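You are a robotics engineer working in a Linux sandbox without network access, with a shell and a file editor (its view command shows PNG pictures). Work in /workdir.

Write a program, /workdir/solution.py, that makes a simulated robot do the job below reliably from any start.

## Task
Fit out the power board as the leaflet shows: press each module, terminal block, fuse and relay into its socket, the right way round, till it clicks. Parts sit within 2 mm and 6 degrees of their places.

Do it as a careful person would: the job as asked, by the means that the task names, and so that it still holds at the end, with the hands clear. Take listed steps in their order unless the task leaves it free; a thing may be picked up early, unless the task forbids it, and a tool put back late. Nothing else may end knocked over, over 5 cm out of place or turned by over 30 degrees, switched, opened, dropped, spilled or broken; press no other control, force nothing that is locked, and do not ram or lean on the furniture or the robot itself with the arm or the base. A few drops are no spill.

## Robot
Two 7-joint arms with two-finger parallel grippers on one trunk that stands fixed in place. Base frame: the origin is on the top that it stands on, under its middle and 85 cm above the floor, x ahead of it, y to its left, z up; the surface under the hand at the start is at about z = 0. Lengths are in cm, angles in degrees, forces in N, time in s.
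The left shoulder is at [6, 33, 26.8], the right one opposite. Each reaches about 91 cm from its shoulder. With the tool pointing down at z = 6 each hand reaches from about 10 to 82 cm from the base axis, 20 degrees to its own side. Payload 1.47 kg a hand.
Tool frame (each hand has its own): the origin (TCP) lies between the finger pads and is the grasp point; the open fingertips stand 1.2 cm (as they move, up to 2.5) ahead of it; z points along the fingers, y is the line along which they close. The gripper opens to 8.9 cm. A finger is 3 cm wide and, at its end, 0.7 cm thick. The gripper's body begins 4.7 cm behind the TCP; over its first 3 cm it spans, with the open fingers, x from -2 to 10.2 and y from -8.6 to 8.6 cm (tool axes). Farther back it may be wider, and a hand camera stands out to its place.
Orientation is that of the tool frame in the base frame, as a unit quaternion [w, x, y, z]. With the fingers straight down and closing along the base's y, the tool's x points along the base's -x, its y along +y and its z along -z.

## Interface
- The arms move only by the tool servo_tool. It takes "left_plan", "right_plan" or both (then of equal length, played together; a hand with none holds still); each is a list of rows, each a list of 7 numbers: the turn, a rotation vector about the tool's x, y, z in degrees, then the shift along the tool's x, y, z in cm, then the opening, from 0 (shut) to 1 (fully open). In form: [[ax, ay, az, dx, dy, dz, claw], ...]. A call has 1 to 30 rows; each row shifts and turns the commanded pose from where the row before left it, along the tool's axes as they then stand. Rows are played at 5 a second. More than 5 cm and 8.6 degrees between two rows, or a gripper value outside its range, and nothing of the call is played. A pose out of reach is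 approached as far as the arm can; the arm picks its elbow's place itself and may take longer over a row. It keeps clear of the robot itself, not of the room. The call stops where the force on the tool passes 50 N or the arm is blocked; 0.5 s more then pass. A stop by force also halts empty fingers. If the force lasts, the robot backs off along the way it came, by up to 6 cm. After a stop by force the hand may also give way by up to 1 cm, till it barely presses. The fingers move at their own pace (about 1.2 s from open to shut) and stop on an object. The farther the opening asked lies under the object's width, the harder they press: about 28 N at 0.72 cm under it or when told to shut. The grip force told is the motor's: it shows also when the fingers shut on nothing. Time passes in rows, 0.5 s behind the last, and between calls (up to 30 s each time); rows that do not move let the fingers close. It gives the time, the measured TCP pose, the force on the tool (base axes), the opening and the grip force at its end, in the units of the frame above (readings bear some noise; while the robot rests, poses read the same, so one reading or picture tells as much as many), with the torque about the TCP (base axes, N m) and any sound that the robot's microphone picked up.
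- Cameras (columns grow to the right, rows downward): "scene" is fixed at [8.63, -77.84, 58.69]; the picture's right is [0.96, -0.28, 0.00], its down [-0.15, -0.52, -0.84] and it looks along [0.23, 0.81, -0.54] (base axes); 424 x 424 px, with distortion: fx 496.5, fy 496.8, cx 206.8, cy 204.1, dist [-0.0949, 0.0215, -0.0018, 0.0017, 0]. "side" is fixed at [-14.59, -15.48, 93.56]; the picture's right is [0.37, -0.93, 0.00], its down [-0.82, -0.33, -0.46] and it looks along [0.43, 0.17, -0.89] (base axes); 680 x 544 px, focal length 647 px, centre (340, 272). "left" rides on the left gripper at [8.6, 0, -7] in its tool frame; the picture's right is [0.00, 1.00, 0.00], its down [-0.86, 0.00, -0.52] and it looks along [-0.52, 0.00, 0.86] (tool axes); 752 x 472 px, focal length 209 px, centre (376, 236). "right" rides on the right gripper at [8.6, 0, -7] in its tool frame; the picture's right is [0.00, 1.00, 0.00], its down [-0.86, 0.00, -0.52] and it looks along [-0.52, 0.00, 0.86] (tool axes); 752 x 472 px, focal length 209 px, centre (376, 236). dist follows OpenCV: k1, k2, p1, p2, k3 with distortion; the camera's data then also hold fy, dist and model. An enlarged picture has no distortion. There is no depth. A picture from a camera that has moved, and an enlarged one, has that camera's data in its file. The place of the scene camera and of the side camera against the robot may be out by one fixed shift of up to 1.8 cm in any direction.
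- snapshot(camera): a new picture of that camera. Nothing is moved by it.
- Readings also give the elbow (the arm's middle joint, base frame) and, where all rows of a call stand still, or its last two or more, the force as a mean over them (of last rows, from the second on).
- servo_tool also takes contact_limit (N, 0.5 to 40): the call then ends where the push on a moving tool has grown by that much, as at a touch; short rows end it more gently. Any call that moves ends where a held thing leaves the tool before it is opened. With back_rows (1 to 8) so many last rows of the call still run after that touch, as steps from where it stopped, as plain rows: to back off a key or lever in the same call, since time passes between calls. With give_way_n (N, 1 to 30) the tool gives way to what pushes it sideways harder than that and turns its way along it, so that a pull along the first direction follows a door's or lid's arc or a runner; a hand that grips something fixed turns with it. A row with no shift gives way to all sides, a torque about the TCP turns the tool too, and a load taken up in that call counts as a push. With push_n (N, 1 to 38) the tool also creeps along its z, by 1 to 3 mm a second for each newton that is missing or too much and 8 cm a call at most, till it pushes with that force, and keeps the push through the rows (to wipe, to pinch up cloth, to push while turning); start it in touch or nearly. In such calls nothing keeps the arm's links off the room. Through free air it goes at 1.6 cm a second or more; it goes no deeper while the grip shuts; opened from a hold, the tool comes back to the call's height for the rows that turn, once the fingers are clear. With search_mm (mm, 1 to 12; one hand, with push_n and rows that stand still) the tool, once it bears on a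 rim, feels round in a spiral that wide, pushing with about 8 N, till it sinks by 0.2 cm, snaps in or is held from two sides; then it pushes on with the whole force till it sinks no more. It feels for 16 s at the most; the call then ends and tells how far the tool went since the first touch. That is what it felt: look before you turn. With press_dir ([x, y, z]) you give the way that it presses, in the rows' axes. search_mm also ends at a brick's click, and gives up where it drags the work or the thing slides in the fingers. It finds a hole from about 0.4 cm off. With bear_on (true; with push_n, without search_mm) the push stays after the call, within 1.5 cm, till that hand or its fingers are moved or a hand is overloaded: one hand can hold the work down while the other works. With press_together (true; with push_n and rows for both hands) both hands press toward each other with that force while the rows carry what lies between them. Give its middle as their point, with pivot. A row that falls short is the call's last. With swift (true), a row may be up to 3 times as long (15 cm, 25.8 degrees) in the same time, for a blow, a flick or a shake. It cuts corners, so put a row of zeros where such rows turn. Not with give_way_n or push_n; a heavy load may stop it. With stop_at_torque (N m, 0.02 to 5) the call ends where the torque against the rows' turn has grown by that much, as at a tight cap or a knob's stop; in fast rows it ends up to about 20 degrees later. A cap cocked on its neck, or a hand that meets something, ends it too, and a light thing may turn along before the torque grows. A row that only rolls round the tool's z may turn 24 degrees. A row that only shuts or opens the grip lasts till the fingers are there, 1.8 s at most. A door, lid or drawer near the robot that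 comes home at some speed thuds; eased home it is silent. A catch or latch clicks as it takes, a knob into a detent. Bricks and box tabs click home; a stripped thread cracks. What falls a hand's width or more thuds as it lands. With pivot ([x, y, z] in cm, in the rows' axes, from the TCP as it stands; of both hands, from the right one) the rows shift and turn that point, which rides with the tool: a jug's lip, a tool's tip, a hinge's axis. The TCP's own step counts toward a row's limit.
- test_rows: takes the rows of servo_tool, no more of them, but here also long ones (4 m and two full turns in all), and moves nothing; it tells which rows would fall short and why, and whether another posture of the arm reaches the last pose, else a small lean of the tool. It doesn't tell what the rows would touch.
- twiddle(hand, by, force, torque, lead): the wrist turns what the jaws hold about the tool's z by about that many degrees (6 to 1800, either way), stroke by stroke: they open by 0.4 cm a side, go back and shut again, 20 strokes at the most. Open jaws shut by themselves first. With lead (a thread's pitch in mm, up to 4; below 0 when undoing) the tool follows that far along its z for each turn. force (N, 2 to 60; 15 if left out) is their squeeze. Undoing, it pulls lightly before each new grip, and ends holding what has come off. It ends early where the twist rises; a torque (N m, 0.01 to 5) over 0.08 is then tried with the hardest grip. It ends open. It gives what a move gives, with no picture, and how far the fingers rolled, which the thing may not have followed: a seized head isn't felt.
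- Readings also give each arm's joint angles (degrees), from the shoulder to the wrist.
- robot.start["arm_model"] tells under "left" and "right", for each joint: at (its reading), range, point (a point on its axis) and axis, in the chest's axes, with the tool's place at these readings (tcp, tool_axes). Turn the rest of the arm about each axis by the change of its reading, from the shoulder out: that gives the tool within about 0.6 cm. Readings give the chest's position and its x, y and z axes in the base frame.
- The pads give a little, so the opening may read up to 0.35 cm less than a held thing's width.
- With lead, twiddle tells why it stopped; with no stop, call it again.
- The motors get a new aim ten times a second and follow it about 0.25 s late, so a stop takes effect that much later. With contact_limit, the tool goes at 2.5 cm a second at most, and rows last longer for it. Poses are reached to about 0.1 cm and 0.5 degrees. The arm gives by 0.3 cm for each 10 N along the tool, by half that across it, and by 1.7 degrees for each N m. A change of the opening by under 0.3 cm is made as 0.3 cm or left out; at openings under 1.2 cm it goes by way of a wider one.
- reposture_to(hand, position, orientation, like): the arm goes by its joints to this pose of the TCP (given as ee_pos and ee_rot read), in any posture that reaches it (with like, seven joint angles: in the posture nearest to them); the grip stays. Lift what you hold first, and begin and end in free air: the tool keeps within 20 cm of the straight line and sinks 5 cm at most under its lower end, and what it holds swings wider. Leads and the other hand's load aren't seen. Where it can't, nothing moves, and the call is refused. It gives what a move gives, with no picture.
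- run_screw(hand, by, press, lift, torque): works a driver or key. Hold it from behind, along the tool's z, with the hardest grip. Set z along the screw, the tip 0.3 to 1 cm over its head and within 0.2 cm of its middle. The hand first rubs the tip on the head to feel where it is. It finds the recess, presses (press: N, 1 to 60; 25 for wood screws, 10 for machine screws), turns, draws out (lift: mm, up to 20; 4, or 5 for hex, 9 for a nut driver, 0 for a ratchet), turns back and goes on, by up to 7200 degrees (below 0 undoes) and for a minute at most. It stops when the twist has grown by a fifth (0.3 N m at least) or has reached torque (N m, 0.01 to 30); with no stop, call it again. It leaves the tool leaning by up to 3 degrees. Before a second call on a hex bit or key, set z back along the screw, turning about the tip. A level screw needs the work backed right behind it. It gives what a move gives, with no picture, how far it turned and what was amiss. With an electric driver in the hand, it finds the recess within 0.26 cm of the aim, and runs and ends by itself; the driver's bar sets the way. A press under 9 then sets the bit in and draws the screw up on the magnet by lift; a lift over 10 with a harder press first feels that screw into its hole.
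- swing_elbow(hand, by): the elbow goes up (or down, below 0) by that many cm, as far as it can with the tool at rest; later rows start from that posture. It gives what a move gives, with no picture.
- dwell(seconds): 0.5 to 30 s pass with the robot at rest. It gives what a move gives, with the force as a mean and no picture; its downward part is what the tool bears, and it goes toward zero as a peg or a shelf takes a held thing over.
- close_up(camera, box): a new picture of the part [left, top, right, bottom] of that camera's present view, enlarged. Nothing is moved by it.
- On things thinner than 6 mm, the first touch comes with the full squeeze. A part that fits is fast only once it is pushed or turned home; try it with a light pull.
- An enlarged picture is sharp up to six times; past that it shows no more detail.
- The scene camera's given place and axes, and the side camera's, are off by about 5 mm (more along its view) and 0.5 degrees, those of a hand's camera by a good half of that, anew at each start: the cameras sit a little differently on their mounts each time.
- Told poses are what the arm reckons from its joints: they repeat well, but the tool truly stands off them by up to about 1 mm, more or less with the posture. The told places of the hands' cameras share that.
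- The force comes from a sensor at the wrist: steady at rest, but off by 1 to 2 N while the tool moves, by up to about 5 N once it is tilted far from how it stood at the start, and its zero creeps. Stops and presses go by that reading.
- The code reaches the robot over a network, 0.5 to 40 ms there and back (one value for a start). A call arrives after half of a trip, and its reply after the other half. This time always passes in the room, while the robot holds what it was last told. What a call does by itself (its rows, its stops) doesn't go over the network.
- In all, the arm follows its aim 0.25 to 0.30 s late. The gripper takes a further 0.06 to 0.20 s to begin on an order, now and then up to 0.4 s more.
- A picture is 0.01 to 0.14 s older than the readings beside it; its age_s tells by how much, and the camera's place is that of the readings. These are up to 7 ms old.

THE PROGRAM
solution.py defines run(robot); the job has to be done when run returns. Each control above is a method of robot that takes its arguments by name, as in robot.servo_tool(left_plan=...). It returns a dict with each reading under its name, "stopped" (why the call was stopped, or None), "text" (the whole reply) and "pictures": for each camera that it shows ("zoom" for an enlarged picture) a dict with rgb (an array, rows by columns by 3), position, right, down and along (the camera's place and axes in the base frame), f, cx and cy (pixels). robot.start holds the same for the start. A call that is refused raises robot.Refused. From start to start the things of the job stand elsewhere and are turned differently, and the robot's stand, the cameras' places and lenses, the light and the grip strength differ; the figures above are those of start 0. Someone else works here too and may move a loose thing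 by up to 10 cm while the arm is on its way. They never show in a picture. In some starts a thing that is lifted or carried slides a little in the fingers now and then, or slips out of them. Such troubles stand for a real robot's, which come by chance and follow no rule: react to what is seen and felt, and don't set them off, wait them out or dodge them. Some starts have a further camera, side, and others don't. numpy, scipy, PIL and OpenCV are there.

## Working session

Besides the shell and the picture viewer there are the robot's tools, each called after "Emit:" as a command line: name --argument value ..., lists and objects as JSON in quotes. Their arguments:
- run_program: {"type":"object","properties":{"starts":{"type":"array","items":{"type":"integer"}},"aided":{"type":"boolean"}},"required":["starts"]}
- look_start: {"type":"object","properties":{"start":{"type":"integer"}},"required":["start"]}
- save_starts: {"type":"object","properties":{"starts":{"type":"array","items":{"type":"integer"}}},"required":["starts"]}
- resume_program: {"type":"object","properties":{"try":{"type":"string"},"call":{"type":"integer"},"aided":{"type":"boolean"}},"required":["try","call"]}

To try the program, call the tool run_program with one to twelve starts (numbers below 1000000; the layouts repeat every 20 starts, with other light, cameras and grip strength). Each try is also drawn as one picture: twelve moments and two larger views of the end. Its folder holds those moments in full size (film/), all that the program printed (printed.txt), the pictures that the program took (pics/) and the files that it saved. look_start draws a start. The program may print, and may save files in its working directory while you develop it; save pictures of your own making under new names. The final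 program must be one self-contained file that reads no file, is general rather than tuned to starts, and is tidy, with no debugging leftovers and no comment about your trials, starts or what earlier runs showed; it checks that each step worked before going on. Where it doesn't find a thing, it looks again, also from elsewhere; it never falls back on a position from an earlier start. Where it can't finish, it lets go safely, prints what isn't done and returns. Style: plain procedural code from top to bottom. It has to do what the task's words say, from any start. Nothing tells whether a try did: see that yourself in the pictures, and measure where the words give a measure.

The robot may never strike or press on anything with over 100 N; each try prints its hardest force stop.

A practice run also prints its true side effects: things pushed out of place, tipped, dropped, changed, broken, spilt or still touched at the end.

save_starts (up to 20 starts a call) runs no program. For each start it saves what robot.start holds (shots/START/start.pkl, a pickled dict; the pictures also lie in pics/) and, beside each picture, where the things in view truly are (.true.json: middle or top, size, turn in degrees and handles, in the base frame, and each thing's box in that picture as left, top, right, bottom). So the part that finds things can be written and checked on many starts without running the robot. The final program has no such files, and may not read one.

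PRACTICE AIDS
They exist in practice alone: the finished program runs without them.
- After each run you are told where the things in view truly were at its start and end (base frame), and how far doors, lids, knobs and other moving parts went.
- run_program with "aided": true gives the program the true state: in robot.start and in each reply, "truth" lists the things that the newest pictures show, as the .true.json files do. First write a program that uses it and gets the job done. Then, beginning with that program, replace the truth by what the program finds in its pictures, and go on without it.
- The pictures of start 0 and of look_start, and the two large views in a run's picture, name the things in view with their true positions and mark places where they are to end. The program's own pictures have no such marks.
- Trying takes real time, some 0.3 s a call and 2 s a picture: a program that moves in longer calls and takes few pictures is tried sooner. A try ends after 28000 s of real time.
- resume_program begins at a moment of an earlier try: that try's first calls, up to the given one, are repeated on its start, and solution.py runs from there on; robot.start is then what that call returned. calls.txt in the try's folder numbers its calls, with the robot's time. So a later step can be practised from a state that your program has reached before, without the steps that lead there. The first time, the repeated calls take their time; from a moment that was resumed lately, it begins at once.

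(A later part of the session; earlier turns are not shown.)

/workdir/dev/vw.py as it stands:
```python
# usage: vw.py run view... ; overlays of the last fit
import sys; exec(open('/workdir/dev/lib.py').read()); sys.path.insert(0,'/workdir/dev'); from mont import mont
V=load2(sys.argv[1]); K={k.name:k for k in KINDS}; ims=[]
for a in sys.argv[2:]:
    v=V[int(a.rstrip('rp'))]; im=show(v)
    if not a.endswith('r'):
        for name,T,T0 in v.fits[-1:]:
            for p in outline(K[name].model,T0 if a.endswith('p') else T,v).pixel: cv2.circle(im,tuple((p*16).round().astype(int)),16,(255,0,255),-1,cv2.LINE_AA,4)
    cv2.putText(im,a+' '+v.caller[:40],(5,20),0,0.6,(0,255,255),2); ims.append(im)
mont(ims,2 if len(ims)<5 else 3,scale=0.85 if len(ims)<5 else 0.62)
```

```bash
cd /workdir; cat src/k_handle.py src/l_fit.py src/m_run.py
```

```text
# ---------------------------------------------------------------- picking up, putting down and passing from hand to hand

def held(cell, arm):
    return tool(cell, arm) @ arm.load.in_hand


def view_of(cell, arm, kind, T, covers=(), shadowless=False):
    """A close picture of the part at T, taken at rest."""
    settle(cell)
    view = bench_view(cell, arm, carry(T, kind.middle), kind.radius + 1.0)
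    view.blockers += covers
    view.shadowless = shadowless
    return view


def close_in(cell, arm, kind, T, grip, covers=()):
    """Looks at the part, comes closer, looks again, and lines the open fingers up just short of it. Returns its pose."""
    views = []
    short = fingertip(grip.width) - carry(inverse(grip.pose), kind.corners)[:, 2].min() + 0.5
    for last in (False, True):
        views.append(view_of(cell, arm, kind, T, covers, bool(covers)))
        T, merit = track(cell, kind, views, T, [(0.2, 0.2, 0.2, 0, 0, 0)])
        if merit < 0.15:
            raise Setback(f"the {kind.name} is no longer where it was")
        move(cell, arm, T @ grip.pose @ shift(z=-short - 0.4 * (not last)), 1.5, contact_limit=6)
    return T


def slide_over(cell, arm, kind, T, grip):
    """Slides the open fingers over the part. A grip that reaches down to the bench goes by touch."""
    goal = T @ grip.pose
    tips = carry(goal, [(x, y * grip.opening / 2, fingertip(grip.width)) for x in (-1.6, 1.6) for y in (-1, 1)])
    height = (tips[:, 2] - ground(cell, tips)).min()
    by_touch = height < 0.6 and tips[:, 2].min() < carry(T, kind.corners)[:, 2].min() + 0.12
    stopped = glide(cell, arm, goal @ shift(z=by_touch * (min(height, 0) - 0.25)), 0.3, contact_limit=3)
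    if by_touch and not stopped:
        glide(cell, arm, goal @ shift(z=max(height, 0) + 0.25), 0.05, contact_limit=2)
    if carry(inverse(goal), tool(cell, arm)[:3, 3])[2] < min(height, 0) - 0.3:
        raise Setback(f"the fingers met something on their way to the {kind.name}")


def grasp(cell, arm, kind, T, grip):
    slide_over(cell, arm, kind, T, grip)
    if abs(set_fingers(cell, arm, grip.width - 0.75 if grip.width > 1.2 and grip.firmness < 0.6 else 0) - grip.width) > 0.25:
        set_fingers(cell, arm, grip.opening)
        raise Setback(f"the {kind.name} did not come squarely between the fingers")
    arm.load = Record(kind=kind, grip=grip, in_hand=between_pads(inverse(tool(cell, arm)) @ T, grip))


def pinch(cell, arm, kind, T, grip):
    """Closes the fingers bit by bit on a part that may turn between them."""
    slide_over(cell, arm, kind, T, grip)
    for under in (0.4, 0.8, 1.2):
        if set_fingers(cell, arm, grip.width - under) > 0.3 and reading(cell, arm, "gripper_force") > 10:
            arm.load = Record(kind=kind, grip=grip, in_hand=inverse(tool(cell, arm)) @ T)
            return
    set_fingers(cell, arm, grip.opening)
    raise Setback(f"the {kind.name} did not stay between the fingers")


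def between_pads(in_hand, grip):
    """The part's pose in the hand once the pads have squared and centred it."""
    off = in_hand @ grip.pose
    return shift(off[0, 3], 0, off[2, 3]) @ turn(y=turn_vector(off[:3, :3])[1]) @ inverse(grip.pose)


def seen_in_hand(cell, kind, view, T):
    """Where a picture shows a part that was held at T. A part that slides between the pads is likeliest to slide down."""
    down_the_pads = (view.tool @ turn(y=arctan(-view.tool[2, 0], -view.tool[2, 2])))[:3, :3]
    return track(cell, kind, [view], T, [(0.02, 0.01, 0.4, 0, 1, 0), (0.15, 0.03, 0.3, 0.4, 6, 0.4)], down_the_pads)


def check_hold(cell, arm):
    """Looks how the part sits in the hand, in case it has slid."""
    load = arm.load
    if abs(reading(cell, arm, "opening") - load.grip.width) > 0.25:
        raise Setback(f"the {load.kind.name} is no longer squarely between the fingers")
    view = view_of(cell, arm, load.kind, held(cell, arm), shadowless=True)
    seen, merit = seen_in_hand(cell, load.kind, view, view.tool @ load.in_hand)
    if merit < 0.02:
        raise Setback(f"the {load.kind.name} has shifted in the fingers")
    load.in_hand = inverse(view.tool) @ seen
    return view


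def approach(cell, arm, T, opening, posture):
    """Brings the hand onto its line of approach to T. A place that it sets out for again and again gets less favoured."""
    park(cell, arm.other)
    set_fingers(cell, arm, opening)
    cell.failed.append((arm, T))
    if not visit(cell, arm, [backed_off(T)], posture):
        raise Setback(f"the {arm.name} arm finds no way to the part")


def pick_up(cell, thing, pickup, take=grasp):
    arm, grip = pickup.arm, pickup.grip
    approach(cell, arm, thing.pose @ grip.pose, grip.opening, pickup.posture)
    cell.loose = [other for other in cell.loose if other is not thing]
    take(cell, arm, thing.kind, close_in(cell, arm, thing.kind, thing.pose, grip), grip)
    lifted = shift(z=1.2) @ aim(cell, arm)
    move(cell, arm, lifted, 0.6)
    move(cell, arm, shift(z=-1.2) @ backed_off(lifted), 2.5)


def release(cell, arm, play=0.2):
    set_fingers(cell, arm, max(arm.load.grip.opening, reading(cell, arm, "opening") + 2 * play))
    arm.load = None


def open_and_leave(cell, arm, distance, play=0.2):
    release(cell, arm, play)
    move(cell, arm, aim(cell, arm) @ shift(z=-distance), 1.0, contact_limit=10)


def set_down_here(cell, arm):
    """Lowers what the hand holds till it touches, and lets go."""
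    kind = arm.load.kind
    corners = carry(held(cell, arm), kind.corners)
    drop = (corners[:, 2] - ground(cell, corners)).min()
    if not glide(cell, arm, shift(z=0.8 - drop) @ aim(cell, arm), 1.5, contact_limit=4):
        glide(cell, arm, shift(z=-1.4) @ aim(cell, arm), 0.08, contact_limit=2)
    cell.loose.append(Record(kind=kind, pose=held(cell, arm), score=9))
    open_and_leave(cell, arm, 8, 0.6)


def put_down(cell, arm):
    """Sets what the hand holds down in the open."""
    load, T = arm.load, tool(cell, arm)
    axes = pose(T[:3, :3]) if T[2, 2] < -0.7 else DOWN
    park(cell, arm.other)
    for place in free_spots(cell, T[:3, 3]):
        poses = []
        for yaw in range(0, 360, 30):
            lying = turn(z=yaw) @ axes @ load.in_hand
            lowest = min(carry(lying, load.kind.corners)[:, 2].min(), moved(turn(z=yaw) @ axes, hand_shape(round(arm.opening, 1)).tips)[:, 2].min())
            goal = shift(*place - carry(lying, load.kind.middle) * [1, 1, 0] - [0, 0, lowest]) @ turn(z=yaw) @ axes
            if cost_at(cell, arm, goal, arm.opening, solids_around(cell, None))[0] < 8:
                poses.append(shift(z=7.5) @ goal)
        if visit(cell, arm, poses):
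            return set_down_here(cell, arm)
    raise Setback(f"the {arm.name} hand finds no place to put the {load.kind.name} down")


def right_way_round(kind, view, T):
    """Whether a view of the part's top agrees with T better than with T turned about its upright."""
    lens = evidence_about(view, carry(T, kind.middle))
    scores = [exact_score(kind, lens, fit_pose(kind.model, T @ turn(z=yaw), [view], (0.05, 0.05, 0.05, 1, 1, 1), (0.06, 0.03))[0])[0]
              for yaw in (0, 90, 180, 270)]
    return kind.either_way or scores[0] > max(scores) - 0.3


def meet(cell, giver, taking, meeting):
    """Brings the part to the meeting place and the other hand to where it sees it, choosing another place if need be."""
    load = giver.load
    for _ in range(4):
        if (meeting and visit(cell, giver, [meeting.pose @ inverse(load.in_hand)], meeting.postures[0])
                and visit(cell, giver.other, [held(cell, giver) @ taking.pose @ shift(z=-7)], meeting.postures[1])):
            return
        meeting = plan_meeting(cell, giver, Record(pose=inverse(load.in_hand), opening=load.grip.opening), taking)
    raise Setback("the hands find no way to meet")


def hand_over(cell, giver, plan):
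    """The other hand takes the part with the grip that it is put in with."""
    taker, kind, taking = giver.other, giver.load.kind, plan.taking
    check_hold(cell, giver)
    set_fingers(cell, taker, taking.opening)
    meet(cell, giver, taking, plan.meeting)
    first = check_hold(cell, giver)
    covers = [(hand_shape(round(giver.opening, 1)).model, tool(cell, giver))]
    second = view_of(cell, taker, kind, held(cell, giver), covers, True)
    seen, _ = track(cell, kind, [second], held(cell, giver), [(0.15, 0.15, 0.15, 0, 0, 0)])
    as_it_seemed = right_way_round(kind, second, seen)
    between_arms = shift(*(seen - held(cell, giver))[:3, 3])
    second.eye = inverse(between_arms) @ second.eye
    squared, _ = fit_pose(kind.model, held(cell, giver), [first, second], (0.03, 0.03, 0.03, 2, 2, 2), (0.08, 0.05, 0.03, 0.015))
    grasp(cell, taker, kind, close_in(cell, taker, kind, between_arms @ squared, taking, covers), taking)
    open_and_leave(cell, giver, 7)
    check_hold(cell, taker)
    park(cell, giver)
    if not as_it_seemed:
        raise Setback(f"the {kind.name} is not the way round that it seemed")


# ---------------------------------------------------------------- putting a part in

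TRIAL_PRESS, HARDEST_PRESS = 18, 32
CLICKS = ("snap", "click")


def board_nearby(cell, arm, part):
    """The board's pose as this arm has it in its present posture; the board has a little play in its brackets."""
    view = look(cell, arm, carry(cell.board, part.seat[:3, 3]), 6.5)
    view.blockers += fitted_covers(cell, cell.board) + [(part.kind.model, held(cell, arm) if arm.load else cell.board @ part.seat)]
    board, support = fit_pose(BOARD, cell.board, [view], (0.1, 0.1, 0.05, 0.05, 0.05, 0.3), (0.25, 0.15, 0.1, 0.06, 0.03), cell.board @ part.seat)
    if support < 0.22:
        cell.board_lost = True
        raise Setback("the power board is not where it was")
    return board


def press(cell, arm, force, unloaded, lowest):
    """Pushes down step by step up to a force, giving way to the sides, till it clicks or the tool is at the height lowest."""
    for _ in range(20):
        felt = reading(cell, arm, "wrist_force") - unloaded
        if felt[2] > force or tool(cell, arm)[2, 3] < lowest:
            return False
        move(cell, arm, shift(*np.clip(0.02 * felt[:2], -0.12, 0.12), -np.clip(0.035 * (force - felt[2]), 0.06, 0.15)) @ aim(cell, arm))
        if any(sound in cell.now["text"].partition("heard:")[2] for sound in CLICKS):
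            return True
    return False


def try_socket(cell, arm, kind, seat, aside):
    """Sets the held part on its socket and presses, hard only once it begins to sink. Returns whether it clicked."""
    home = seat @ inverse(arm.load.in_hand) @ shift(x=aside)
    move(cell, arm, shift(z=kind.pins + 0.3) @ home, 0.5, contact_limit=4)
    unloaded = reading(cell, arm, "wrist_force")
    glide(cell, arm, shift(z=0.2) @ home, 0.1, contact_limit=3)
    touched = tool(cell, arm)[2, 3]
    clicked = press(cell, arm, TRIAL_PRESS, unloaded, home[2, 3] - 0.3)
    if not clicked and tool(cell, arm)[2, 3] < max(touched - 0.15, home[2, 3] + kind.pins - 0.25):
        clicked = press(cell, arm, HARDEST_PRESS, unloaded, home[2, 3] - 0.3)
    glide(cell, arm, tool(cell, arm))
    return clicked


def put_in(cell, arm, part):
    """Lines the held part up over its socket, presses it in and lets go. Returns whether it clicked."""
    kind, load, seats = part.kind, arm.load, seats_of(cell, part)
    if not visit(cell, arm, [shift(z=6.5) @ seat @ inverse(load.in_hand) for seat in seats]):
        cell.failed += [(arm, seat @ inverse(load.in_hand)) for seat in seats]
        raise Setback(f"the {arm.name} arm finds no way to the {kind.name}'s socket")
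    on_board_as = inverse(cell.board) @ min(seats, key=lambda seat: apart(seat, held(cell, arm))[1])
    check_hold(cell, arm)
    seat = board_nearby(cell, arm, part) @ on_board_as
    for aside in (0, -0.12, 0.12, 0, -0.24, 0.24):
        move(cell, arm, shift(z=kind.pins + 1.2) @ seat @ inverse(load.in_hand), 1.5, contact_limit=5)
        check_hold(cell, arm)
        seat = board_nearby(cell, arm, part) @ on_board_as
        clicked = try_socket(cell, arm, kind, seat, aside)
        if not clicked:
            check_hold(cell, arm)
        if clicked or (inverse(seat) @ held(cell, arm))[2, 3] < kind.pins - 0.3:
            open_and_leave(cell, arm, 3)
            return clicked
    raise Setback(f"the {kind.name} does not enter its socket")


def standing_in_socket(cell, arm, part):
    """Looks at the socket. Returns the part's pose there against its seat, or None if it is not seen to stand in it."""
    settle(cell)
    board, kind = board_nearby(cell, arm, part), part.kind
    view = view_of(cell, arm, kind, board @ part.seat, [(BOARD, board)] + fitted_covers(cell, board))
    fits = [track(cell, kind, [view], board @ part.seat @ shift(z=height), [(0.02, 0.02, 0.15, 2, 2, 1)], board[:3, :3])
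            for height in (0, 0.7 * kind.pins)]
    lens = evidence_about(view, carry(board @ part.seat, kind.middle))
    T, merit = max(fits, key=lambda fit: exact_score(kind, lens, fit[0])[0])
    return inverse(board @ part.seat) @ T if merit > 0.15 else None


def press_from_above(cell, arm, part):
    """Presses a part that stands in its socket home with the shut fingertips. Returns whether it clicked."""
    kind, seat = part.kind, cell.board @ part.seat
    move(cell, arm, shift(z=4) @ aim(cell, arm))
    set_fingers(cell, arm, 0)
    solids = np.concatenate([fixed_solids(cell), placed(seat, kind.solids)])
    homes = [seat @ shift(z=kind.top + fingertip(0)) @ turn(z=yaw) @ DOWN for yaw in range(0, 360, 90)]
    homes = [T for T in homes if gaps(moved(T, hand_shape(0.0).tips), solids).min() > -0.05 and cost_at(cell, arm, T, 0, solids)[0] < np.inf]
    if not visit(cell, arm, [shift(z=6.5) @ T for T in homes]):
        raise Setback(f"the {arm.name} hand finds no way to press on the {kind.name}")
    settle(cell)
    home = board_nearby(cell, arm, part) @ inverse(cell.board) @ min(homes, key=lambda T: apart(T, tool(cell, arm))[1])
    move(cell, arm, shift(z=kind.pins + 0.5) @ home, 1.0, contact_limit=4)
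    unloaded = reading(cell, arm, "wrist_force")
    glide(cell, arm, home, 0.1, contact_limit=3)
    clicked = press(cell, arm, HARDEST_PRESS, unloaded, home[2, 3] - 0.3)
    move(cell, arm, shift(z=3) @ tool(cell, arm), 1.0)
    set_fingers(cell, arm, 3.5)
    return clicked


def see_home(cell, arm, part, clicked):
    """Makes sure that the part is home, and presses it once more if it did not click."""
    part.fitted = clicked
    if not clicked and standing_in_socket(cell, arm, part) is not None:
        part.fitted = press_from_above(cell, arm, part)
    if not part.fitted:
        standing = standing_in_socket(cell, arm, part)
        part.fitted = standing is not None and standing[2, 3] < 0.12
    move(cell, arm, shift(z=4.5) @ aim(cell, arm))
    if not part.fitted:
        raise Setback(f"the {part.kind.name} did not go home")


# ---------------------------------------------------------------- the job

ATTEMPTS = 16


def back_off(cell, arm):
    """Brings a hand clear of the other hand and of the bench. What will not come along is let go."""
    if arm.load and reading(cell, arm, "opening") < arm.asked + 0.12:
        arm.load = None
    if arm.load and arm.other.load:
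        release(cell, arm)
    if not arm.load and arm.opening < 1.3:
        set_fingers(cell, arm, 1.3)
    T = tool(cell, arm)
    if apart(T, tool(cell, arm.other))[0] < 10 and not arm.load and T[2, 3] > 7:
        glide(cell, arm, T @ shift(z=-7), 1.5, contact_limit=12)
    elif T[2, 3] < 11.5 and glide(cell, arm, shift(z=12 - T[2, 3]) @ T, 1.5, contact_limit=12):
        if arm.load:
            release(cell, arm)
        glide(cell, arm, backed_off(tool(cell, arm)), 1.5, contact_limit=12)


def recover(cell):
    """Leaves both hands empty and clear after a setback. What one of them still holds is put down in the open."""
    for last in (False, False, True):
        settle(cell, 1.5)
        for arm in sorted(cell.arms, key=lambda arm: arm.load is not None):
            back_off(cell, arm)
        holder = next((arm for arm in cell.arms if arm.load), None)
        if holder is None:
            return
        try:
            return set_down_here(cell, holder) if last else put_down(cell, holder)
        except Exception as setback:
            print(setback)


def survey(cell):
    """Finds the board and takes a first look at the parts to both sides of it."""
    cell.site = None
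    for arm in cell.arms:
        T = tool(cell, arm)
        if T[2, 3] < arm.shoulder[2] + 3:
            glide(cell, arm, shift(z=arm.shoulder[2] + 3 - T[2, 3]) @ T)
    find_board(cell)
    calibrate(cell)
    for side in (1, -1):
        scan(cell, cell.board[1, 3] + 20 * side, 0)


def fit_once(cell, part, thing):
    """Fits the part, or else moves it to where it is easier to get at."""
    plan = plan_direct(cell, part, thing) or plan_handover(cell, part, thing, 0.1 if part.shifted else 0.2)
    if plan is None:
        plan, part.shifted = plan_pinch(cell, thing), True
        if plan is None:
            raise Setback(f"neither hand can get at the {part.kind.name}")
        pick_up(cell, thing, plan, pinch)
        return put_down(cell, plan.arm)
    arm = plan.arm
    pick_up(cell, thing, plan)
    if plan.taking:
        hand_over(cell, arm, plan)
        arm = arm.other
    else:
        check_hold(cell, arm)
    see_home(cell, arm, part, put_in(cell, arm, part))


def fit(cell, part):
    """Finds and fits one part, starting afresh after each setback."""
    seen = [middle_of(thing)[1] for thing in cell.loose if thing.kind is part.kind]
    part.last_seen, cell.failed = np.mean(seen or cell.board[1, 3]), []
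    for _ in range(ATTEMPTS):
        try:
            if cell.board_lost:
                find_board(cell)
            thing = find(cell, part) or find(cell, part)
            if thing is None:
                print(f"The {part.kind.name} is not to be found.")
                return
            fit_once(cell, part, thing)
        except Exception as setback:
            print(f"Setback with the {part.kind.name}: {setback}")
            recover(cell)
        if part.fitted:
            return


def run(robot):
    cell = set_up(robot)
    for _ in range(3):
        try:
            survey(cell)
            break
        except Exception as setback:
            print(f"Setback while looking over the bench: {setback}")
            cell.board = None
            recover(cell)
    for part in cell.parts * 2:
        if cell.board is not None and not part.fitted:
            fit(cell, part)
    for arm in cell.arms:
        try:
            park(cell, arm)
        except Setback as setback:
            print(setback)
    missing = [part.kind.name for part in cell.parts if not part.fitted]
    print("Not done: " + ", ".join(missing) if missing else "All parts are in their sockets.")
```

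```bash
cd /workdir; cat dv.sh dev/devlog.py dev/devrun.py | head -150; grep -n "===== small" runs/021_start71/dev.txt; ls runs/021_start71 | head
```

```text
#!/bin/bash
# usage: dv.sh run from-regex to-regex
awk "/$2/,/$3/" runs/$1/dev.txt | sed -E "s/(left|right) joints allow a turn about the tool's z of: \[[^]]*\]( \| )?//g; s/<run<<module>//; s/<run//; s/the force on the tool changed by as much as was asked.*/TOUCH/; s/\{'contact_limit': ([0-9.]+)\}/cl\1/; s/ +/ /g" | cut -c1-${4:-220}
import pickle,time,sys
np.set_printoptions(precision=2,suppress=True,linewidth=200)
LOG=[]; TAG=['']; DEV=open('dev.txt','w'); CELL=[None]
def note(*a): print(*a,file=DEV,flush=True)
def who(n=2,depth=3):
    out=[];f=sys._getframe(n)
    while f and len(out)<depth:
        if f.f_code.co_name not in('call','glide','move','look','_look','bench_view','view_of','wrapped','<genexpr>','<lambda>'): out.append(f.f_code.co_name)
        f=f.f_back
    return '<'.join(out)
class Spy:
    def __init__(s,real): s.real=real; s.start=real.start; s.Refused=real.Refused; s.n=0; s.last=None
    def __getattr__(s,name):
        def call(**k):
            s.n+=1
            try: r=getattr(s.real,name)(**k)
            except s.real.Refused as e: note('#',s.n,who(),name,'REFUSED',str(e)[:200],k.get('like')); raise
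            s.last=r
            if name in('servo_tool','reposture_to'):
                h=k.get('hand') or ('left' if 'left_plan' in k else 'right'); opts={a:b for a,b in k.items() if 'plan' not in a and a not in('hand','position','orientation','like')}
                extra=' | '.join(l for l in r['text'].split('\n') if not l.startswith(('t:','left_','right_','chest')) and l.strip() and 'joints allow' not in l and 'stops so far' not in l and 'head pan' not in l)
                note(f"#{s.n} t{r['t']:.1f} {who()} {h[0]}",opts or '',np.array(r[h+'_ee_pos']),*(('q',np.round(r[h+'_joint angles']).astype(int)) if name[0]=='r' else ('F',np.array(r[h+'_wrist_force']),'w',r[h+'_opening'],'g',r[h+'_gripper_force'])),extra[:400],'STOP '+r['stopped'] if r['stopped'] and r['stopped'] not in extra else '')
            return r
        return call
_set_up=set_up
def set_up(robot):
    CELL[0]=_set_up(Spy(robot)); return CELL[0]
_look=look
def look(cell,arm,target,half):
    v=_look(cell,arm,target,half); r=cell.robot.last; p=r['pictures']['zoom']
    v.number=len(LOG)
    LOG.append(dict(tag=TAG[0],caller=who(1),call=cell.robot.n,hand=arm.name,t=cell.now['t'],png=cv2.imencode('.png',p['rgb'][...,::-1])[1],tool=v.tool,eye=v.eye,f=v.f,centre=v.centre,white=arm.white.copy(),opening=arm.opening,target=np.array(target),
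        truth=r.get('truth'),mount=arm.mount.copy(),zero=arm.zero.copy(),board=cell.board,other=(tool(cell,arm.other),arm.other.opening,reading(cell,arm.other,'joint angles')),joints=reading(cell,arm,'joint angles'),fits=[],load=arm.load and (arm.load.kind.name,arm.load.in_hand.copy())))
    return v
_track=track
def track(cell,kind,views,T,spread,axes=np.eye(3)):
    R,s=_track(cell,kind,views,T,spread,axes); A=views[-1].tool[:3,:3]
    note('   track',who(1,2),'v',[v.number for v in views],'sup %.2f'%s,'d(tool)',(carry(R,kind.middle)-carry(T,kind.middle))@A,turn_vector(R[:3,:3]@T[:3,:3].T)@A)
    for v in views: LOG[v.number]['fits'].append((kind.name,R,T))
    return R,s
_pose_in=pose_in
def pose_in(cell,kind,views,target,radius):
    r=_pose_in(cell,kind,views,target,radius)
    if len(views)>1 or r.score>2: note('   pose_in',kind.name,[v.number for v in views],middle_of(r),'tilt %.0f score %.1f merit %.2f lead %.1f'%(np.degrees(np.arccos(r.pose[2,2])),r.score,r.merit,r.lead))
    for v in views: LOG[v.number]['fits'].append((kind.name,r.pose,None))
    return r
def save_log(): pickle.dump(LOG,open('log.pkl','wb'))
def gs(g): return f"ax{abs(g.pose[:3,1]).argmax()} w{g.width:.2f}/{g.opening:.1f} f{g.firmness:.2f} tip {carry(g.pose,(0,0,fingertip(g.width)))} z {g.pose[:3,2]}"

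_recover=recover
def recover(cell):
    e=sys.exc_info()[1]
    if e is not None and not isinstance(e,_Setback): note('EXC',traceback.format_exc()); print(traceback.format_exc()[-600:])
    _recover(cell)
import traceback
def _wrap(name,after):
    f=globals()[name]
    def wrapped(*a,**k):
        t=time.process_time(); r=f(*a,**k); after(r,time.process_time()-t,*a,**k); return r
    globals()[name]=wrapped
def _plan(label):
    def after(r,dt,cell,*a):
        if r is None: note('PLAN',label,'none','%.1fs'%dt)
        elif hasattr(r,'grip'): note('PLAN',label,r.arm.name,gs(r.grip),'cost %.1f'%r.cost,'%.1fs'%dt,*(('\n     taking',gs(r.taking),'meet',r.meeting.pose[:3,3],'%.1f'%r.meeting.cost) if r.taking else ()))
        else: note('PLAN',label,r.arm.name,r.start[:3,3],r.way,'%.1fs'%dt)
    return after
for _n in('plan_direct','plan_handover','plan_pinch'): _wrap(_n,_plan(_n))
_wrap('standing_in_socket',lambda r,dt,*a: note('   STANDING',None if r is None else (r[:3,3],turn_vector(r[:3,:3]))))
_wrap('board_nearby',lambda r,dt,cell,arm,part: note('   board_nearby v',len(LOG)-1,carry(r,part.seat[:3,3])-carry(cell.board,part.seat[:3,3]),turn_vector(r[:3,:3]@cell.board[:3,:3].T)))
_wrap('right_way_round',lambda r,dt,*a: r or note('   WRONG WAY'))
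_wrap('try_socket',lambda r,dt,cell,arm,kind,seat,aside: note('   TRY aside',aside,'clicked',r,'height %.2f'%(inverse(seat)@held(cell,arm))[2,3],'home z %.2f'%(seat@inverse(arm.load.in_hand))[2,3]))
_wrap('calibrate',lambda r,dt,cell: note('BOARD',cell.board[:3,3],turn_vector(cell.board[:3,:3])))
_wrap('find_route',lambda r,dt,cell,arm,*a: (r is None or len(r)>1 or dt>1) and note('   route',arm.name,r and len(r),'%.1fs'%dt))
_fit=fit
def fit(cell,part):
    TAG[0]=part.kind.name; note('=====',part.kind.name,'t',cell.now['t'],'call',cell.robot.n); r=_fit(cell,part); note('===== RESULT',part.kind.name,part.fitted); save_log(); return r
_Setback=Setback
class Setback(_Setback):
    def __init__(s,m): super().__init__(m); note('SETBACK',who(2),m)
_run=run
def run(robot):
    try: _run(robot)
    except Exception: note(traceback.format_exc()); print(traceback.format_exc()[-1200:])
    finally: save_log(); print('t',CELL[0].now['t'],'calls',CELL[0].robot.n)
192:===== small terminal block t 241.6 call 204
1527:===== small terminal block t 2255.4 call 1468
calls.txt
dev.txt
film
film.png
log.pkl
pics
printed.txt
solution.py
```

```bash
cd /workdir; cat src/i_find.py
```

```text
# ---------------------------------------------------------------- finding the parts

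LOOK_ALIKES = {"black": ("hole",), "yellow": ("gold",)}


def patches(cell, view, paint):
    """Places where a picture from above shows a patch of this paint that is no part of the board or the bench."""
    image = cv2.resize(view.image, None, fx=1 / 3, fy=1 / 3, interpolation=cv2.INTER_AREA)
    origin = view.eye[:3, 3]
    sight = rays(view, 3 * np.stack(np.meshgrid(*map(np.arange, image.shape[1::-1])), -1) + 1)
    scale = view.f / 3 / origin[2]
    known = np.full(image.shape[:2], -1)
    for model, T in [(BOARD, cell.board)] + [(part.kind.model, cell.board @ part.seat) for part in cell.parts if part.fitted]:
        box = first_hit(model, carry(inverse(T), origin), sight.reshape(-1, 3) @ T[:3, :3])[0].reshape(known.shape)
        known = np.where(box >= 0, model.paint[box], known)
    own = np.isin(known, [PAINT_INDEX[name] for name in (paint, *LOOK_ALIKES.get(paint, ()))])
    level = np.log(image.mean(-1) + 6)
    ring = [np.array([[1, 0, 3.2 * scale * np.cos(a)], [0, 1, 3.2 * scale * np.sin(a)]]) for a in np.arange(12) * np.pi / 6]
    around = np.sort([cv2.warpAffine(cv2.blur(level, (5, 5)), way, level.shape[::-1], borderMode=cv2.BORDER_REPLICATE) for way in ring], axis=0)
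    if paint == "black":
        evidence = np.clip(around[4] - level - 0.2, 0, 2) ** 2 * (np.linalg.norm(chroma(image), axis=-1) < 0.3)
    else:
        evidence = np.clip(paint_evidence(image)[PAINT_INDEX[paint]] + 0.3, 0, 1)
    if paint == "green":
        evidence[(cv2.dilate((known >= 0).astype(np.uint8), np.ones((7, 7))) > 0) & (level < around[6] + 0.25)] = 0
    evidence[cv2.dilate(own.astype(np.uint8), np.ones((5, 5))) > 0] = 0
    smooth = cv2.GaussianBlur(evidence.astype(np.float32), (0, 0), (1.0 if paint == "black" else 0.6) * scale)
    rows, columns = np.nonzero((smooth == cv2.dilate(smooth, np.ones((int(2.5 * scale) | 1,) * 2))) & (smooth > 0.07))
    found = []
    for row, column in sorted(zip(rows, columns), key=lambda place: -smooth[place]):
        way = sight[row, column] / sight[row, column, 2]
        place = origin + way * (1.5 - origin[2])
        place = origin + way * (ground(cell, place[None])[0] + (2.0 if paint == "black" else 0.7) - origin[2])
        line = np.c_[origin + way * (np.arange(3.5, 20)[:, None] - origin[2]), np.zeros(17)]
        if place[0] > -4 and gaps(line, np.concatenate([cell.bench, cell.stand])).min() > 0 and not hidden(view, place[None] + [0, 0, 0.5])[0]:
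            found.append(place)
    return found[:5]


def middle_of(thing):
    return carry(thing.pose, thing.kind.middle)


def bench_view(cell, arm, target, half):
    view = look(cell, arm, target, half)
    view.blockers.append((COVER, cell.site))
    return view


def wanted(cell, kind):
    return sum(part.kind is kind and not part.fitted for part in cell.parts)


def rank(cell, thing):
    """The board is full of things that look like parts, so what seems to lie on it comes last."""
    return thing.score * (0.4 if on_board(cell, middle_of(thing)) else 1)


def scan(cell, y, yaw, kind_on_board=None):
    """Looks down on the strip of the bench about y and notes the loose parts there."""
    arm = cell.arms[int(y > 0)]
    park(cell, arm.other)
    upright = turn(z=arm.side * yaw) @ DOWN @ turn(y=8)
    if not visit(cell, arm, [shift(x, y, 35) @ upright @ shift(*-arm.mount[:3, 3]) for x in (13 + yaw / 20, 16, 19, 23)], worst=8):
        return
    settle(cell)
    found = [thing for thing in cell.loose if abs(middle_of(thing)[1] - y) > 12]
    for x in (10, cell.board[0, 3] + 2):
        view = bench_view(cell, arm, (x, y, 0), 11.5 if yaw % 180 == 0 else 15)
        for kind in KINDS:
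            for place in patches(cell, view, kind.paint) if wanted(cell, kind) else ():
                if kind is kind_on_board or not on_board(cell, place):
                    found.append(pose_in(cell, kind, [view], place, 1.6 if kind is RELAY else 0.9))
    cell.loose = []
    for thing in sorted(found, key=lambda thing: -rank(cell, thing)):
        room = [np.linalg.norm((middle_of(thing) - middle_of(other))[:2]) - 0.7 * max(thing.kind.radius, other.kind.radius) for other in cell.loose]
        if thing.score > thing.kind.sure / 4 and min(room, default=1) > 0:
            cell.loose.append(thing)


def next_viewpoint(cell, target, sights, slant):
    """Takes a camera to where it sees target from a new side. Returns its arm, or None."""
    options = []
    for arm, bearing in itertools.product(cell.arms, range(0, 360, 30)):
        sight = (turn(z=bearing) @ turn(y=-slant))[:3, :3] @ [0, 0, -1]
        line = np.c_[target - sight * np.arange(4.0, 20)[:, None], np.zeros(16)]
        novelty = min([np.degrees(np.arccos(min(sight @ other, 1))) for other in sights], default=60)
        if novelty > 25 and gaps(line, np.concatenate([cell.bench, cell.stand])).min() > 1:
            poses = viewing_poses(arm, target, bearing, slant, 20)
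            costs = [effort(arm, postures_for(arm, T), reading(cell, arm, "joint angles")).min(initial=99) for T in poses]
            options.append((min(costs) - 0.08 * min(novelty, 55) + 2 * (not parked(cell, arm.other)), arm, poses))
    for _, arm, poses in sorted(options, key=lambda option: option[0])[:8]:
        park(cell, arm.other)
        if visit(cell, arm, poses, worst=8, gap=TRAVEL_GAP):
            settle(cell)
            return arm
    return None


def at_rest(cell, kind, T):
    """The pose with the small errors taken out that would have the part tilt on level ground, or float over it."""
    faces = kind.rests_on @ T[:3, :3].T
    tilt = np.degrees(np.cross(faces[faces[:, 2].argmin()], [0, 0, -1]))
    middle = shift(*carry(T, kind.middle))
    for guess in ([middle @ turn(*tilt) @ inverse(middle) @ T] if faces[:, 2].min() < -0.997 else []) + [T]:
        corners = carry(guess, kind.corners)
        afloat = corners[:, 2] - ground(cell, corners)
        if abs(afloat.min()) < 0.2 and (guess is T or (afloat < afloat.min() + 0.02).sum() > 2):
            return shift(z=-afloat.min()) @ guess
    return T


def inspect(cell, thing):
    """Looks at a loose part from several sides till it is plain what it is and how it lies. Returns that, or None."""
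    cell.loose = [other for other in cell.loose if other is not thing]
    target, views, best = middle_of(thing), [], None
    for slant in (35, 35, 50, 55, 50):
        arm = next_viewpoint(cell, target, [unit(target - view.eye[:3, 3]) for view in views], slant)
        if arm is None:
            continue
        views.append(bench_view(cell, arm, target, thing.kind.radius + 1.8))
        if len(views) > 1:
            best = max((pose_in(cell, kind, views, target, 0.9) for kind in KINDS if kind.paint == thing.kind.paint and wanted(cell, kind)),
                       key=lambda found: found.score)
            if best.merit < 0.1 or best.lead > 2:
                break
    if best is None or best.merit < 0.2:
        return None
    best.pose, best.score = at_rest(cell, best.kind, best.pose), best.score / len(views)
    cell.loose.append(best)
    return best


def find(cell, part):
    """Finds a loose part of the right kind, looking first where it was last seen. Returns it with its pose, or None."""
    kind, middle = part.kind, cell.board[1, 3]
    strips = sorted(middle + np.array([-30, -11, 11, 30]), key=lambda strip: abs(strip - part.last_seen))
    plan = [(part.last_seen, 0, kind if abs(part.last_seen - middle) < 10 else None)]
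    plan += [(strip, 0, None) for strip in strips if abs(strip - part.last_seen) > 4] + [(middle, 0, kind)]
    plan += [(middle + offset, 90, kind) for offset in (0, -20, 20, -40, 40, -58)]
    tried = []
    for strip in [None] + plan:
        if strip:
            scan(cell, *strip)
        for thing in sorted([thing for thing in cell.loose if thing.kind.paint == kind.paint],
                            key=lambda thing: (thing.kind is not kind, -rank(cell, thing)))[:3]:
            doubtful = thing.kind is not kind or thing.score < kind.sure
            if not (doubtful and strip in [None] + plan[:4]) and all(np.linalg.norm(middle_of(thing) - place) > 1.5 for place in tried):
                tried += [middle_of(thing)] if strip else []
                found = inspect(cell, thing)
                if found and found.kind is kind:
                    part.last_seen = middle_of(found)[1]
                    return found
    return None
```

```bash
cd /workdir; sed -n 192,300p runs/021_start71/dev.txt | sed -E "s/(left|right) joints allow a turn about the tool's z of: \[[^]]*\]( \| )?//g; s/<run<<module>//; s/<run//; s/\{'contact_limit': ([0-9.]+)\}/cl\1/; s/ +/ /g" | cut -c1-260 | head -90
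```

```text
===== small terminal block t 241.6 call 204
#205 t243.3 swing<travel<visit l [ 15.45 -15.24 10.93] q [ 51 12 27 126 -3 40 140] 
#208 t246.6 swing<travel<visit l [ 21.91 -18.59 11.53] q [ 47 25 25 106 -2 54 72] 
 pose_in small terminal block [48, 49] [ 20.26 -18.63 1.95] tilt 0 score 13.4 merit 0.47 lead 4.8
PLAN plan_direct left ax0 w1.50/2.7 f0.91 tip [ 0. -0.55 -0.42] z [ 0. 0. -1.] cost -24.1 0.4s
#211 t249.2 set_fingers<approach<pick_up l [ 21.92 -18.6 11.52] F [0.1 0.5 0.1] w 2.68 g 0.1 
#212 t250.4 swing<travel<visit l [ 19.74 -18.5 11.16] q [ 69 20 6 111 -3 49 69] 
 track track<close_in v [50] sup 0.50 d(tool) [-0.03 -0. -0.01] [0. 0. 0.]
#215 t254.1 close_in<pick_up<fit_once l cl6 [ 19.65 -18.54 6.26] F [ 0.1 0.4 -0.1] w 2.68 g 0.1 
 track track<close_in v [50, 51] sup -0.21 d(tool) [-0. -0. 0.] [0. 0. 0.]
SETBACK close_in<pick_up<fit_once the small terminal block is no longer where it was
#219 t260.1 back_off<recover<recover l cl12 [ 19.62 -18.54 12. ] F [0.2 0.3 0. ] w 2.68 g 0.0 
 route left 2 0.1s
#220 t262.5 swing<travel<park l [35.48 13.76 24.85] q [ 47 -17 -8 130 -12 76 50] 
#221 t264.0 swing<travel<park l [22.14 38.46 25.28] q [ 26 -54 -22 149 -20 102 32] 
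#222 t265.5 swing<travel<park l [27.53 57.9 30.39] q [ 8 -41 -41 129 -26 86 -1] 
#223 t268.8 swing<travel<visit r [ 30.27 -18.58 26.97] q [ 71 -40 -33 138 -15 84 -132] 
 pose_in small terminal block [52] [17.08 -9.46 1.51] tilt 92 score 5.8 merit 0.43 lead 0.2
 pose_in plug-in relay [52] [ 10.27 -27.9 1.72] tilt 58 score 2.0 merit 0.02 lead 0.6
 pose_in plug-in relay [52] [ 14.25 -31.17 1.87] tilt 28 score 2.2 merit 0.08 lead 0.5
 pose_in small terminal block [53] [17.17 -9.57 1.59] tilt 91 score 6.6 merit 0.36 lead 1.2
#227 t274.2 swing<travel<visit r [29.41 0.44 9.27] q [ 66 7 -16 132 16 51 -141] 
 route right 2 0.0s
#230 t277.4 swing<travel<visit r [27.76 -0.48 11.29] q [111 -2 -59 138 10 48 -77] 
#231 t280.3 swing<travel<visit r [28.08 -0.78 11.26] q [ 79 -3 -25 140 5 45 34] 
#232 t283.2 swing<travel<visit r [28.59 -1.21 11.03] q [ 47 -4 7 143 1 41 144] 
 pose_in small terminal block [54, 55] [17.09 -9.52 1.49] tilt 91 score 12.7 merit 0.39 lead 0.7
 route right 2 0.0s
#235 t286.8 swing<travel<park r [ 24.79 -22.66 20.52] q [ 31 -62 6 166 -3 71 98] 
#236 t289.5 swing<travel<park r [ 27.5 -57.99 30.39] q [ 8 -41 -41 129 -26 86 -1] 
 route left 5 0.1s
#237 t291.6 swing<travel<visit l [23.39 50.22 27.59] q [ 5 -45 -19 144 -33 96 -4] 
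#238 t293.2 swing<travel<visit l [22.76 24.93 19.05] q [ 24 -29 26 151 -12 88 1] 
#239 t294.2 swing<travel<visit l [23.42 28.89 19.7 ] q [ 35 -45 30 165 -22 85 -8] 
#240 t296.1 swing<travel<visit l [27.15 19.49 18.14] q [-29 0 84 133 -23 97 -17] 
#241 t297.7 swing<travel<visit l [12.82 -9.62 11.14] q [ 12 36 87 131 -65 72 -45] 
 pose_in small terminal block [54, 55, 56] [17.09 -9.56 1.5 ] tilt 90 score 20.3 merit 0.41 lead 2.2
PLAN plan_direct none 0.3s
PLAN plan_handover none 0.8s
PLAN plan_pinch left ax2 w2.02/3.2 f0.80 tip [ 0.65 -0.57 0.21] z [-0. -1. -0.] cost -23.7 1.8s
#244 t303.4 set_fingers<approach<pick_up l [12.85 -9.61 11.14] F [-0.2 0.1 -0.7] w 3.17 g 0.1 
 route left 2 0.0s
#245 t305.1 swing<travel<visit l [17.33 -8.42 14.59] q [ 6 21 79 123 -33 68 3] 
#246 t306.5 swing<travel<visit l [ 17.52 -10. 10.93] q [ 7 14 69 131 -20 45 36] 
 track track<close_in v [57] sup 0.52 d(tool) [-0.03 -0. -0.02] [0. 0. 0.]
#249 t310.4 close_in<pick_up<fit_once l cl6 [ 17.42 -10.03 5.43] F [-0.2 0.2 -0.2] w 3.17 g 0.0 
 track track<close_in v [57, 58] sup 0.48 d(tool) [-0.01 0. 0.01] [0. 0. 0.]
#252 t312.3 close_in<pick_up<fit_once l cl6 [ 17.41 -10.06 5.03] F [ 0.1 0.3 -0.1] w 3.17 g 0.1 
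#253 t313.9 slide_over<pinch<pick_up l cl3 [ 17.4 -10.01 4.08] F [0.1 0.5 0.6] w 3.17 g 0.3 stopped in row 5 (left hand): the force on the tool changed by as much as was asked; the commanded pose now lies on the row's line, as far along as the tool got 
SETBACK slide_over<pinch<pick_up the fingers met something on their way to the small terminal block
#255 t319.7 back_off<recover<recover l cl12 [17.37 -9.96 12.01] F [-0.1 0.1 -0.2] w 3.17 g 0.1 
 route left 2 0.0s
#256 t322.0 swing<travel<park l [36.04 19.77 19.98] q [ 9 -22 32 144 -22 66 26] 
#257 t323.5 swing<travel<park l [26.36 41.73 25.48] q [ 12 -55 -6 156 -29 87 20] 
#258 t325.0 swing<travel<park l [27.51 57.93 30.44] q [ 8 -41 -41 129 -26 86 -1] 
#259 t328.1 swing<travel<visit r [26.26 -9.47 26.98] q [ 76 -32 -25 136 -6 78 -124] 
 pose_in small terminal block [59] [17.09 -9.49 1.31] tilt 89 score 5.8 merit 0.34 lead 0.5
 pose_in small terminal block [60] [17.13 -9.51 1.6 ] tilt 90 score 6.2 merit 0.41 lead 0.2
#263 t332.7 swing<travel<visit r [29.39 0.46 9.29] q [ 66 7 -16 132 16 51 -140] 
 route right 2 0.0s
#266 t335.9 swing<travel<visit r [27.05 -0.45 17.38] q [ 66 -6 -14 131 8 63 -80] 
#267 t338.8 swing<travel<visit r [28.08 -0.79 14. ] q [ 59 -5 -5 138 4 52 33] 
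#268 t341.8 swing<travel<visit r [28.55 -1.11 11.03] q [ 52 -4 3 143 1 41 144] 
 pose_in small terminal block [61, 62] [17.07 -9.53 1.49] tilt 90 score 12.8 merit 0.39 lead 1.0
 route right 2 0.0s
#271 t345.6 swing<travel<park r [ 24.19 -33.52 25.93] q [ 19 -55 -11 151 -10 93 72] 
#272 t347.8 swing<travel<park r [ 27.48 -57.95 30.42] q [ 8 -41 -41 129 -26 86 -1] 
 route left 2 0.0s
#273 t350.4 swing<travel<visit l [23.73 36.78 26.94] q [ 10 -43 12 149 -21 99 -4] 
#274 t351.9 swing<travel<visit l [33.56 18.88 17.84] q [ 14 -2 47 140 -44 87 -24] 
#275 t353.4 swing<travel<visit l [12.84 -9.54 11.14] q [ 12 36 87 131 -65 72 -45] 
 pose_in small terminal block [61, 62, 63] [17.11 -9.52 1.49] tilt 90 score 20.2 merit 0.40 lead 2.5
PLAN plan_direct none 0.4s
PLAN plan_handover none 0.8s
PLAN plan_pinch left ax0 w1.50/2.7 f0.80 tip [-0. -0.57 1.4 ] z [ 0. -1. -0.] cost -23.6 1.8s
#278 t359.2 set_fingers<approach<pick_up l [12.85 -9.53 11.13] F [-0.4 0. -0.4] w 2.68 g 0.0 
 route left 2 0.0s
#279 t360.4 swing<travel<visit l [14.13 -9.5 11.34] q [ 11 33 79 124 -44 68 -53] 
#280 t361.6 swing<travel<visit l [ 16.14 -10.25 10.96] q [ 8 15 70 131 -20 45 -52] 
 track track<close_in v [64] sup 0.46 d(tool) [-0.02 -0. -0. ] [0. 0. 0.]
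#283 t365.5 close_in<pick_up<fit_once l cl6 [ 16.11 -10.19 5.43] F [-0.3 0.4 0.2] w 2.68 g 0.2 
 track track<close_in v [64, 65] sup 0.47 d(tool) [-0. 0.01 0.01] [0. 0. 0.]
#286 t367.5 close_in<pick_up<fit_once l cl6 [ 16.15 -10.2 5. ] F [-0.2 0.2 0.1] w 2.68 g 0.0 
#287 t369.0 slide_over<pinch<pick_up l cl3 [ 16.18 -10.25 4.1 ] F [0.1 0.1 0.6] w 2.68 g 0.1 stopped in row 5 (left hand): the force on the tool changed by as much as was asked; the commanded pose now lies on the row's line, as far along as the tool got 
SETBACK slide_over<pinch<pick_up the fingers met something on their way to the small terminal block
#289 t374.7 back_off<recover<recover l cl12 [ 16.15 -10.23 11.93] F [-0.3 0.6 0.2] w 2.68 g 0.0 
 route left 2 0.0s
#290 t376.2 swing<travel<park l [32.91 19.67 20.37] q [ 8 -24 36 144 -17 72 -37] 
#291 t377.7 swing<travel<park l [20.88 38.22 26.18] q [ 8 -62 3 156 -17 98 -20] 
#292 t379.5 swing<travel<park l [27.54 57.94 30.4 ] q [ 8 -41 -41 129 -26 86 -1] 
```

```bash
cd /workdir; export OMP_NUM_THREADS=1 OPENBLAS_NUM_THREADS=1; python3 dev/vw.py 021_start71 53 54 55 56 57 58; cat src/g_board.py | sed -n 1,60p; cat src/b_models2.py
```

```text
# ---------------------------------------------------------------- finding the board, and how each camera sits on its hand

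def chroma(image):
    """Colour without brightness."""
    level = image.mean(-1, keepdims=True)
    return (image - level) / (level + 6)


def top_view(view, height, corner, size, scale):
    """The picture laid onto a level plane (rows along x, columns along y), and where it shows that plane."""
    xs, ys = np.meshgrid(*(corner[k] + np.arange(int(size[k] * scale)) / scale for k in (0, 1)), indexing="ij")
    points = np.stack([xs, ys, np.full(xs.shape, height)], -1)
    coarse = points[::4, ::4]
    unseen = hidden(view, coarse.reshape(-1, 3)).reshape(coarse.shape[:2]).astype(np.uint8)
    unseen = cv2.resize(cv2.dilate(unseen, np.ones((3, 3))), xs.shape[::-1], interpolation=cv2.INTER_NEAREST)
    return sample(view.image, project(view, points)[0]), unseen == 0


def board_in(cell, view):
    """The board's pose in a picture from above and how well the picture confirms it."""
    corner, scale, reach = np.array([-5.0, -60.0]), 3, 42
    image, seen = top_view(view, -TABLE, corner, (75, 120), scale)
    green = np.where(seen, np.clip(chroma(image) @ [-0.5, 1, -0.5], 0, 0.2) - 0.1, 0).astype(np.float32)
    grid = np.stack([*np.meshgrid(*[np.arange(-reach, reach + 1) / scale] * 2, indexing="ij"), np.full((2 * reach + 1,) * 2, 5.0)], -1)
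    box = first_hit(BOARD, grid.reshape(-1, 3), np.broadcast_to([0, 0, -1.0], (grid.size // 3, 3)))[0].reshape(grid.shape[:2])
    rim = (box < 0) & (cv2.dilate((box >= 0).astype(np.uint8), np.ones((11, 11))) > 0)
    pattern = ((box == 0).astype(np.float32) - rim - 0.5 * (box > 0)).astype(np.float32)
    yaws = np.arange(0, 360, 5.0)
    match = np.array([cv2.filter2D(green, -1, cv2.warpAffine(pattern, cv2.getRotationMatrix2D((reach, reach), yaw, 1), pattern.shape),
                                   borderType=cv2.BORDER_CONSTANT) for yaw in yaws])
    fits = []
    for _ in range(3):
        k, row, column = np.unravel_index(match.argmax(), match.shape)
        match[:, max(row - 30, 0):row + 30, max(column - 30, 0):column + 30] = -np.inf
        guess = shift(*corner + np.array([row, column]) / scale, -TABLE) @ turn(z=yaws[k])
        for T in (guess, guess @ turn(z=180)):
            covered = Record(**{**vars(view), "blockers": view.blockers + fitted_covers(cell, T)})
            fits.append(fit_pose(BOARD, T, [covered], (1, 1, 0.6, 0.3, 0.3, 4), (0.8, 0.5, 0.3, 0.2, 0.1)))
    return max(fits, key=lambda fit: fit[1])


def set_white(arm, view):
    """Takes the camera's colour cast from the bright part of a picture of the bench."""
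    colours = view.image[::4, ::4].reshape(-1, 3)
    level = colours.mean(1)
    bright = (level > np.percentile(level, 45)) & (colours.max(1) < 245)
    cast = np.median(colours[bright] / level[bright, None], axis=0)
    arm.white = arm.white * cast
    view.image /= cast


def fitted_covers(cell, board):
    return [(part.kind.model, board @ part.seat) for part in cell.parts if part.fitted]


def place_board(cell, board, site):
    """Notes where the board is. The site is where it stood at first, and with it all else on the bench."""
    cell.board, cell.site, cell.bench, cell.board_lost = board, site, bench_solids(site, board), False
# The board's frame: origin in the middle of its top face, x toward the relays, y toward the red fuse.
# A part's frame: origin in the middle of the face that comes to rest on its socket, axes as the board's once fitted.
RELAY_SEATS = [(3.4, 6.6, 1.3), (3.4, 1.6, 1.3)]
FUSE_SEATS = {"red": (-0.8, 7.0, 0.9), "blue": (-0.8, 3.8, 0.9), "yellow": (-0.8, 0.6, 0.9)}
TERMINAL_SEATS = {2: (-4.4, 5.6, 0.8), 4: (-4.4, -1.2, 0.8)}
DRIVER_SEAT, CONTROLLER_SEAT = (3.2, -3.0, 0.85), (1.4, -7.2, 0.85)


def board_blocks():
    blocks = [block(5.89, 9.19, (-0.16, 0), "pcb green"), block(about(-0.6, 0.3), about(-3.4, 0.39), (0, 0.12), "black")]
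    for x, y, top in RELAY_SEATS:
        blocks += [block(about(x, 1.49), about(y, 1.49), (0, top), "black"),
                   block((x - 1.458, x - 1.268), about(y, 1.31), (top, top + 0.003), "white"),
                   block((x - 1.5, x - 1.49), about(y, 1.31), (0.76, 1.19), "white")]
    for colour, (x, y, top) in FUSE_SEATS.items():
        blocks += [block(about(x, 0.445), about(y, 1.09), (0, top - 0.01), "black"),
                   block((x - 1.157, x - 0.543), about(y, 1.105), (0, 0.004), colour)]
    for poles, (x, y, top) in TERMINAL_SEATS.items():
        blocks += [block(about(x, 0.57), about(y, 0.254 * poles + 0.17), (0, top), "green"),
                   block(about(x, 0.373), about(y, 0.254 * poles - 0.026), (top, top + 0.003), "hole")]
    for (x, y, top), length, row in ((DRIVER_SEAT, 1.1, 0.635), (CONTROLLER_SEAT, 1.99, 0.762)):
        blocks += [block(about(x, length), about(y + row, 0.21), (0, top), "yellow"),
                   block(about(x, length), about(y - row, 0.21), (0, top), "black")]
    return blocks


def pin_rows(count, row):
    blocks = []
    for y, paint in ((row, "yellow"), (-row, "black")):
        blocks.append(block(0.127 * count, about(y, 0.125), (0, 0.25), paint))
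        blocks += [block(about(0.254 * (k - (count - 1) / 2), 0.032), about(y, 0.032), (-0.6, 0), "gold") for k in range(count)]
    return blocks


def controller_blocks():
    return [block(2.07, 0.905, (0.25, 0.41), "blue"), block(1.91, (0.625, 0.906), (0.41, 0.414), "yellow"),
            block((1.265, 2.15), 0.38, (0.41, 0.79), "metal", 0.05),
            block(about(-0.3, 0.36), 0.36, (0.41, 0.525), "black")] + pin_rows(15, 0.762)


def driver_blocks():
    return [block(1.185, 0.785, (0.25, 0.41), "purple"), block(1.025, (0.5, 0.786), (0.41, 0.414), "yellow"),
            block(0.455, 0.45, (0.5, 1.4), "metal"),
            block(about(-0.85, 0.14), 0.14, (0.41, 0.53), "metal", edges=False)] + pin_rows(8, 0.635)


def terminal_blocks(poles):
    half = 0.254 * poles
    blocks = [block(0.75, half + 0.06, (0, 1.2), "green", 0.05), block(0.355, half - 0.045, (-0.69, 0), "green"),
              block(0.275, half - 0.125, (-0.8, -0.69), "green")]
    for y in 0.508 * np.arange(poles) + 0.254 - half:
        blocks += [block((-0.753, -0.75), about(y, 0.17), (0.3, 0.8), "black"),
                   block(about(-0.3, 0.17), about(y, 0.17), (1.2, 1.21), "metal", edges=False),
                   block(about(-0.3, 0.035), about(y, 0.16), (1.21, 1.215), "black")]
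    return blocks


def fuse_blocks(colour):
    blocks = [block(0.2, 0.915, (0, 1.04), colour, 0.03), block(0.253, 0.948, (1.04, 1.235), colour, 0.03),
              block(0.16, 0.28, (1.235, 1.238), "print", edges=False)]
    for side in (1, -1):
        blocks += [block(0.04, (side * 0.2, side * 0.73), (-0.65, 0), "metal"),
                   block(0.08, about(side * 0.68, 0.09), (1.235, 1.238), "metal")]
    return blocks


def relay_blocks():
    return [block(1.39, 1.39, (0, 2.49), "black", 0.1), block((-1.27, -0.79), 1.215, (2.49, 2.493), "white"),
            block((-1.393, -1.39), 1.215, (0.19, 0.67), "white"), block((-0.35, 0.65), 1.05, (2.49, 2.492), "print", edges=False),
            block(about(0.85, 0.04), 0.325, (-1.1, 0), "gold"), block(about(-0.9, 0.325), 0.04, (-1.1, 0), "gold"),
            block(0.325, about(0.9, 0.04), (-1.1, 0), "gold"), block(0.325, about(-0.9, 0.04), (-1.1, 0), "gold")]


BOARD = build_model(board_blocks(), 0.2)
```

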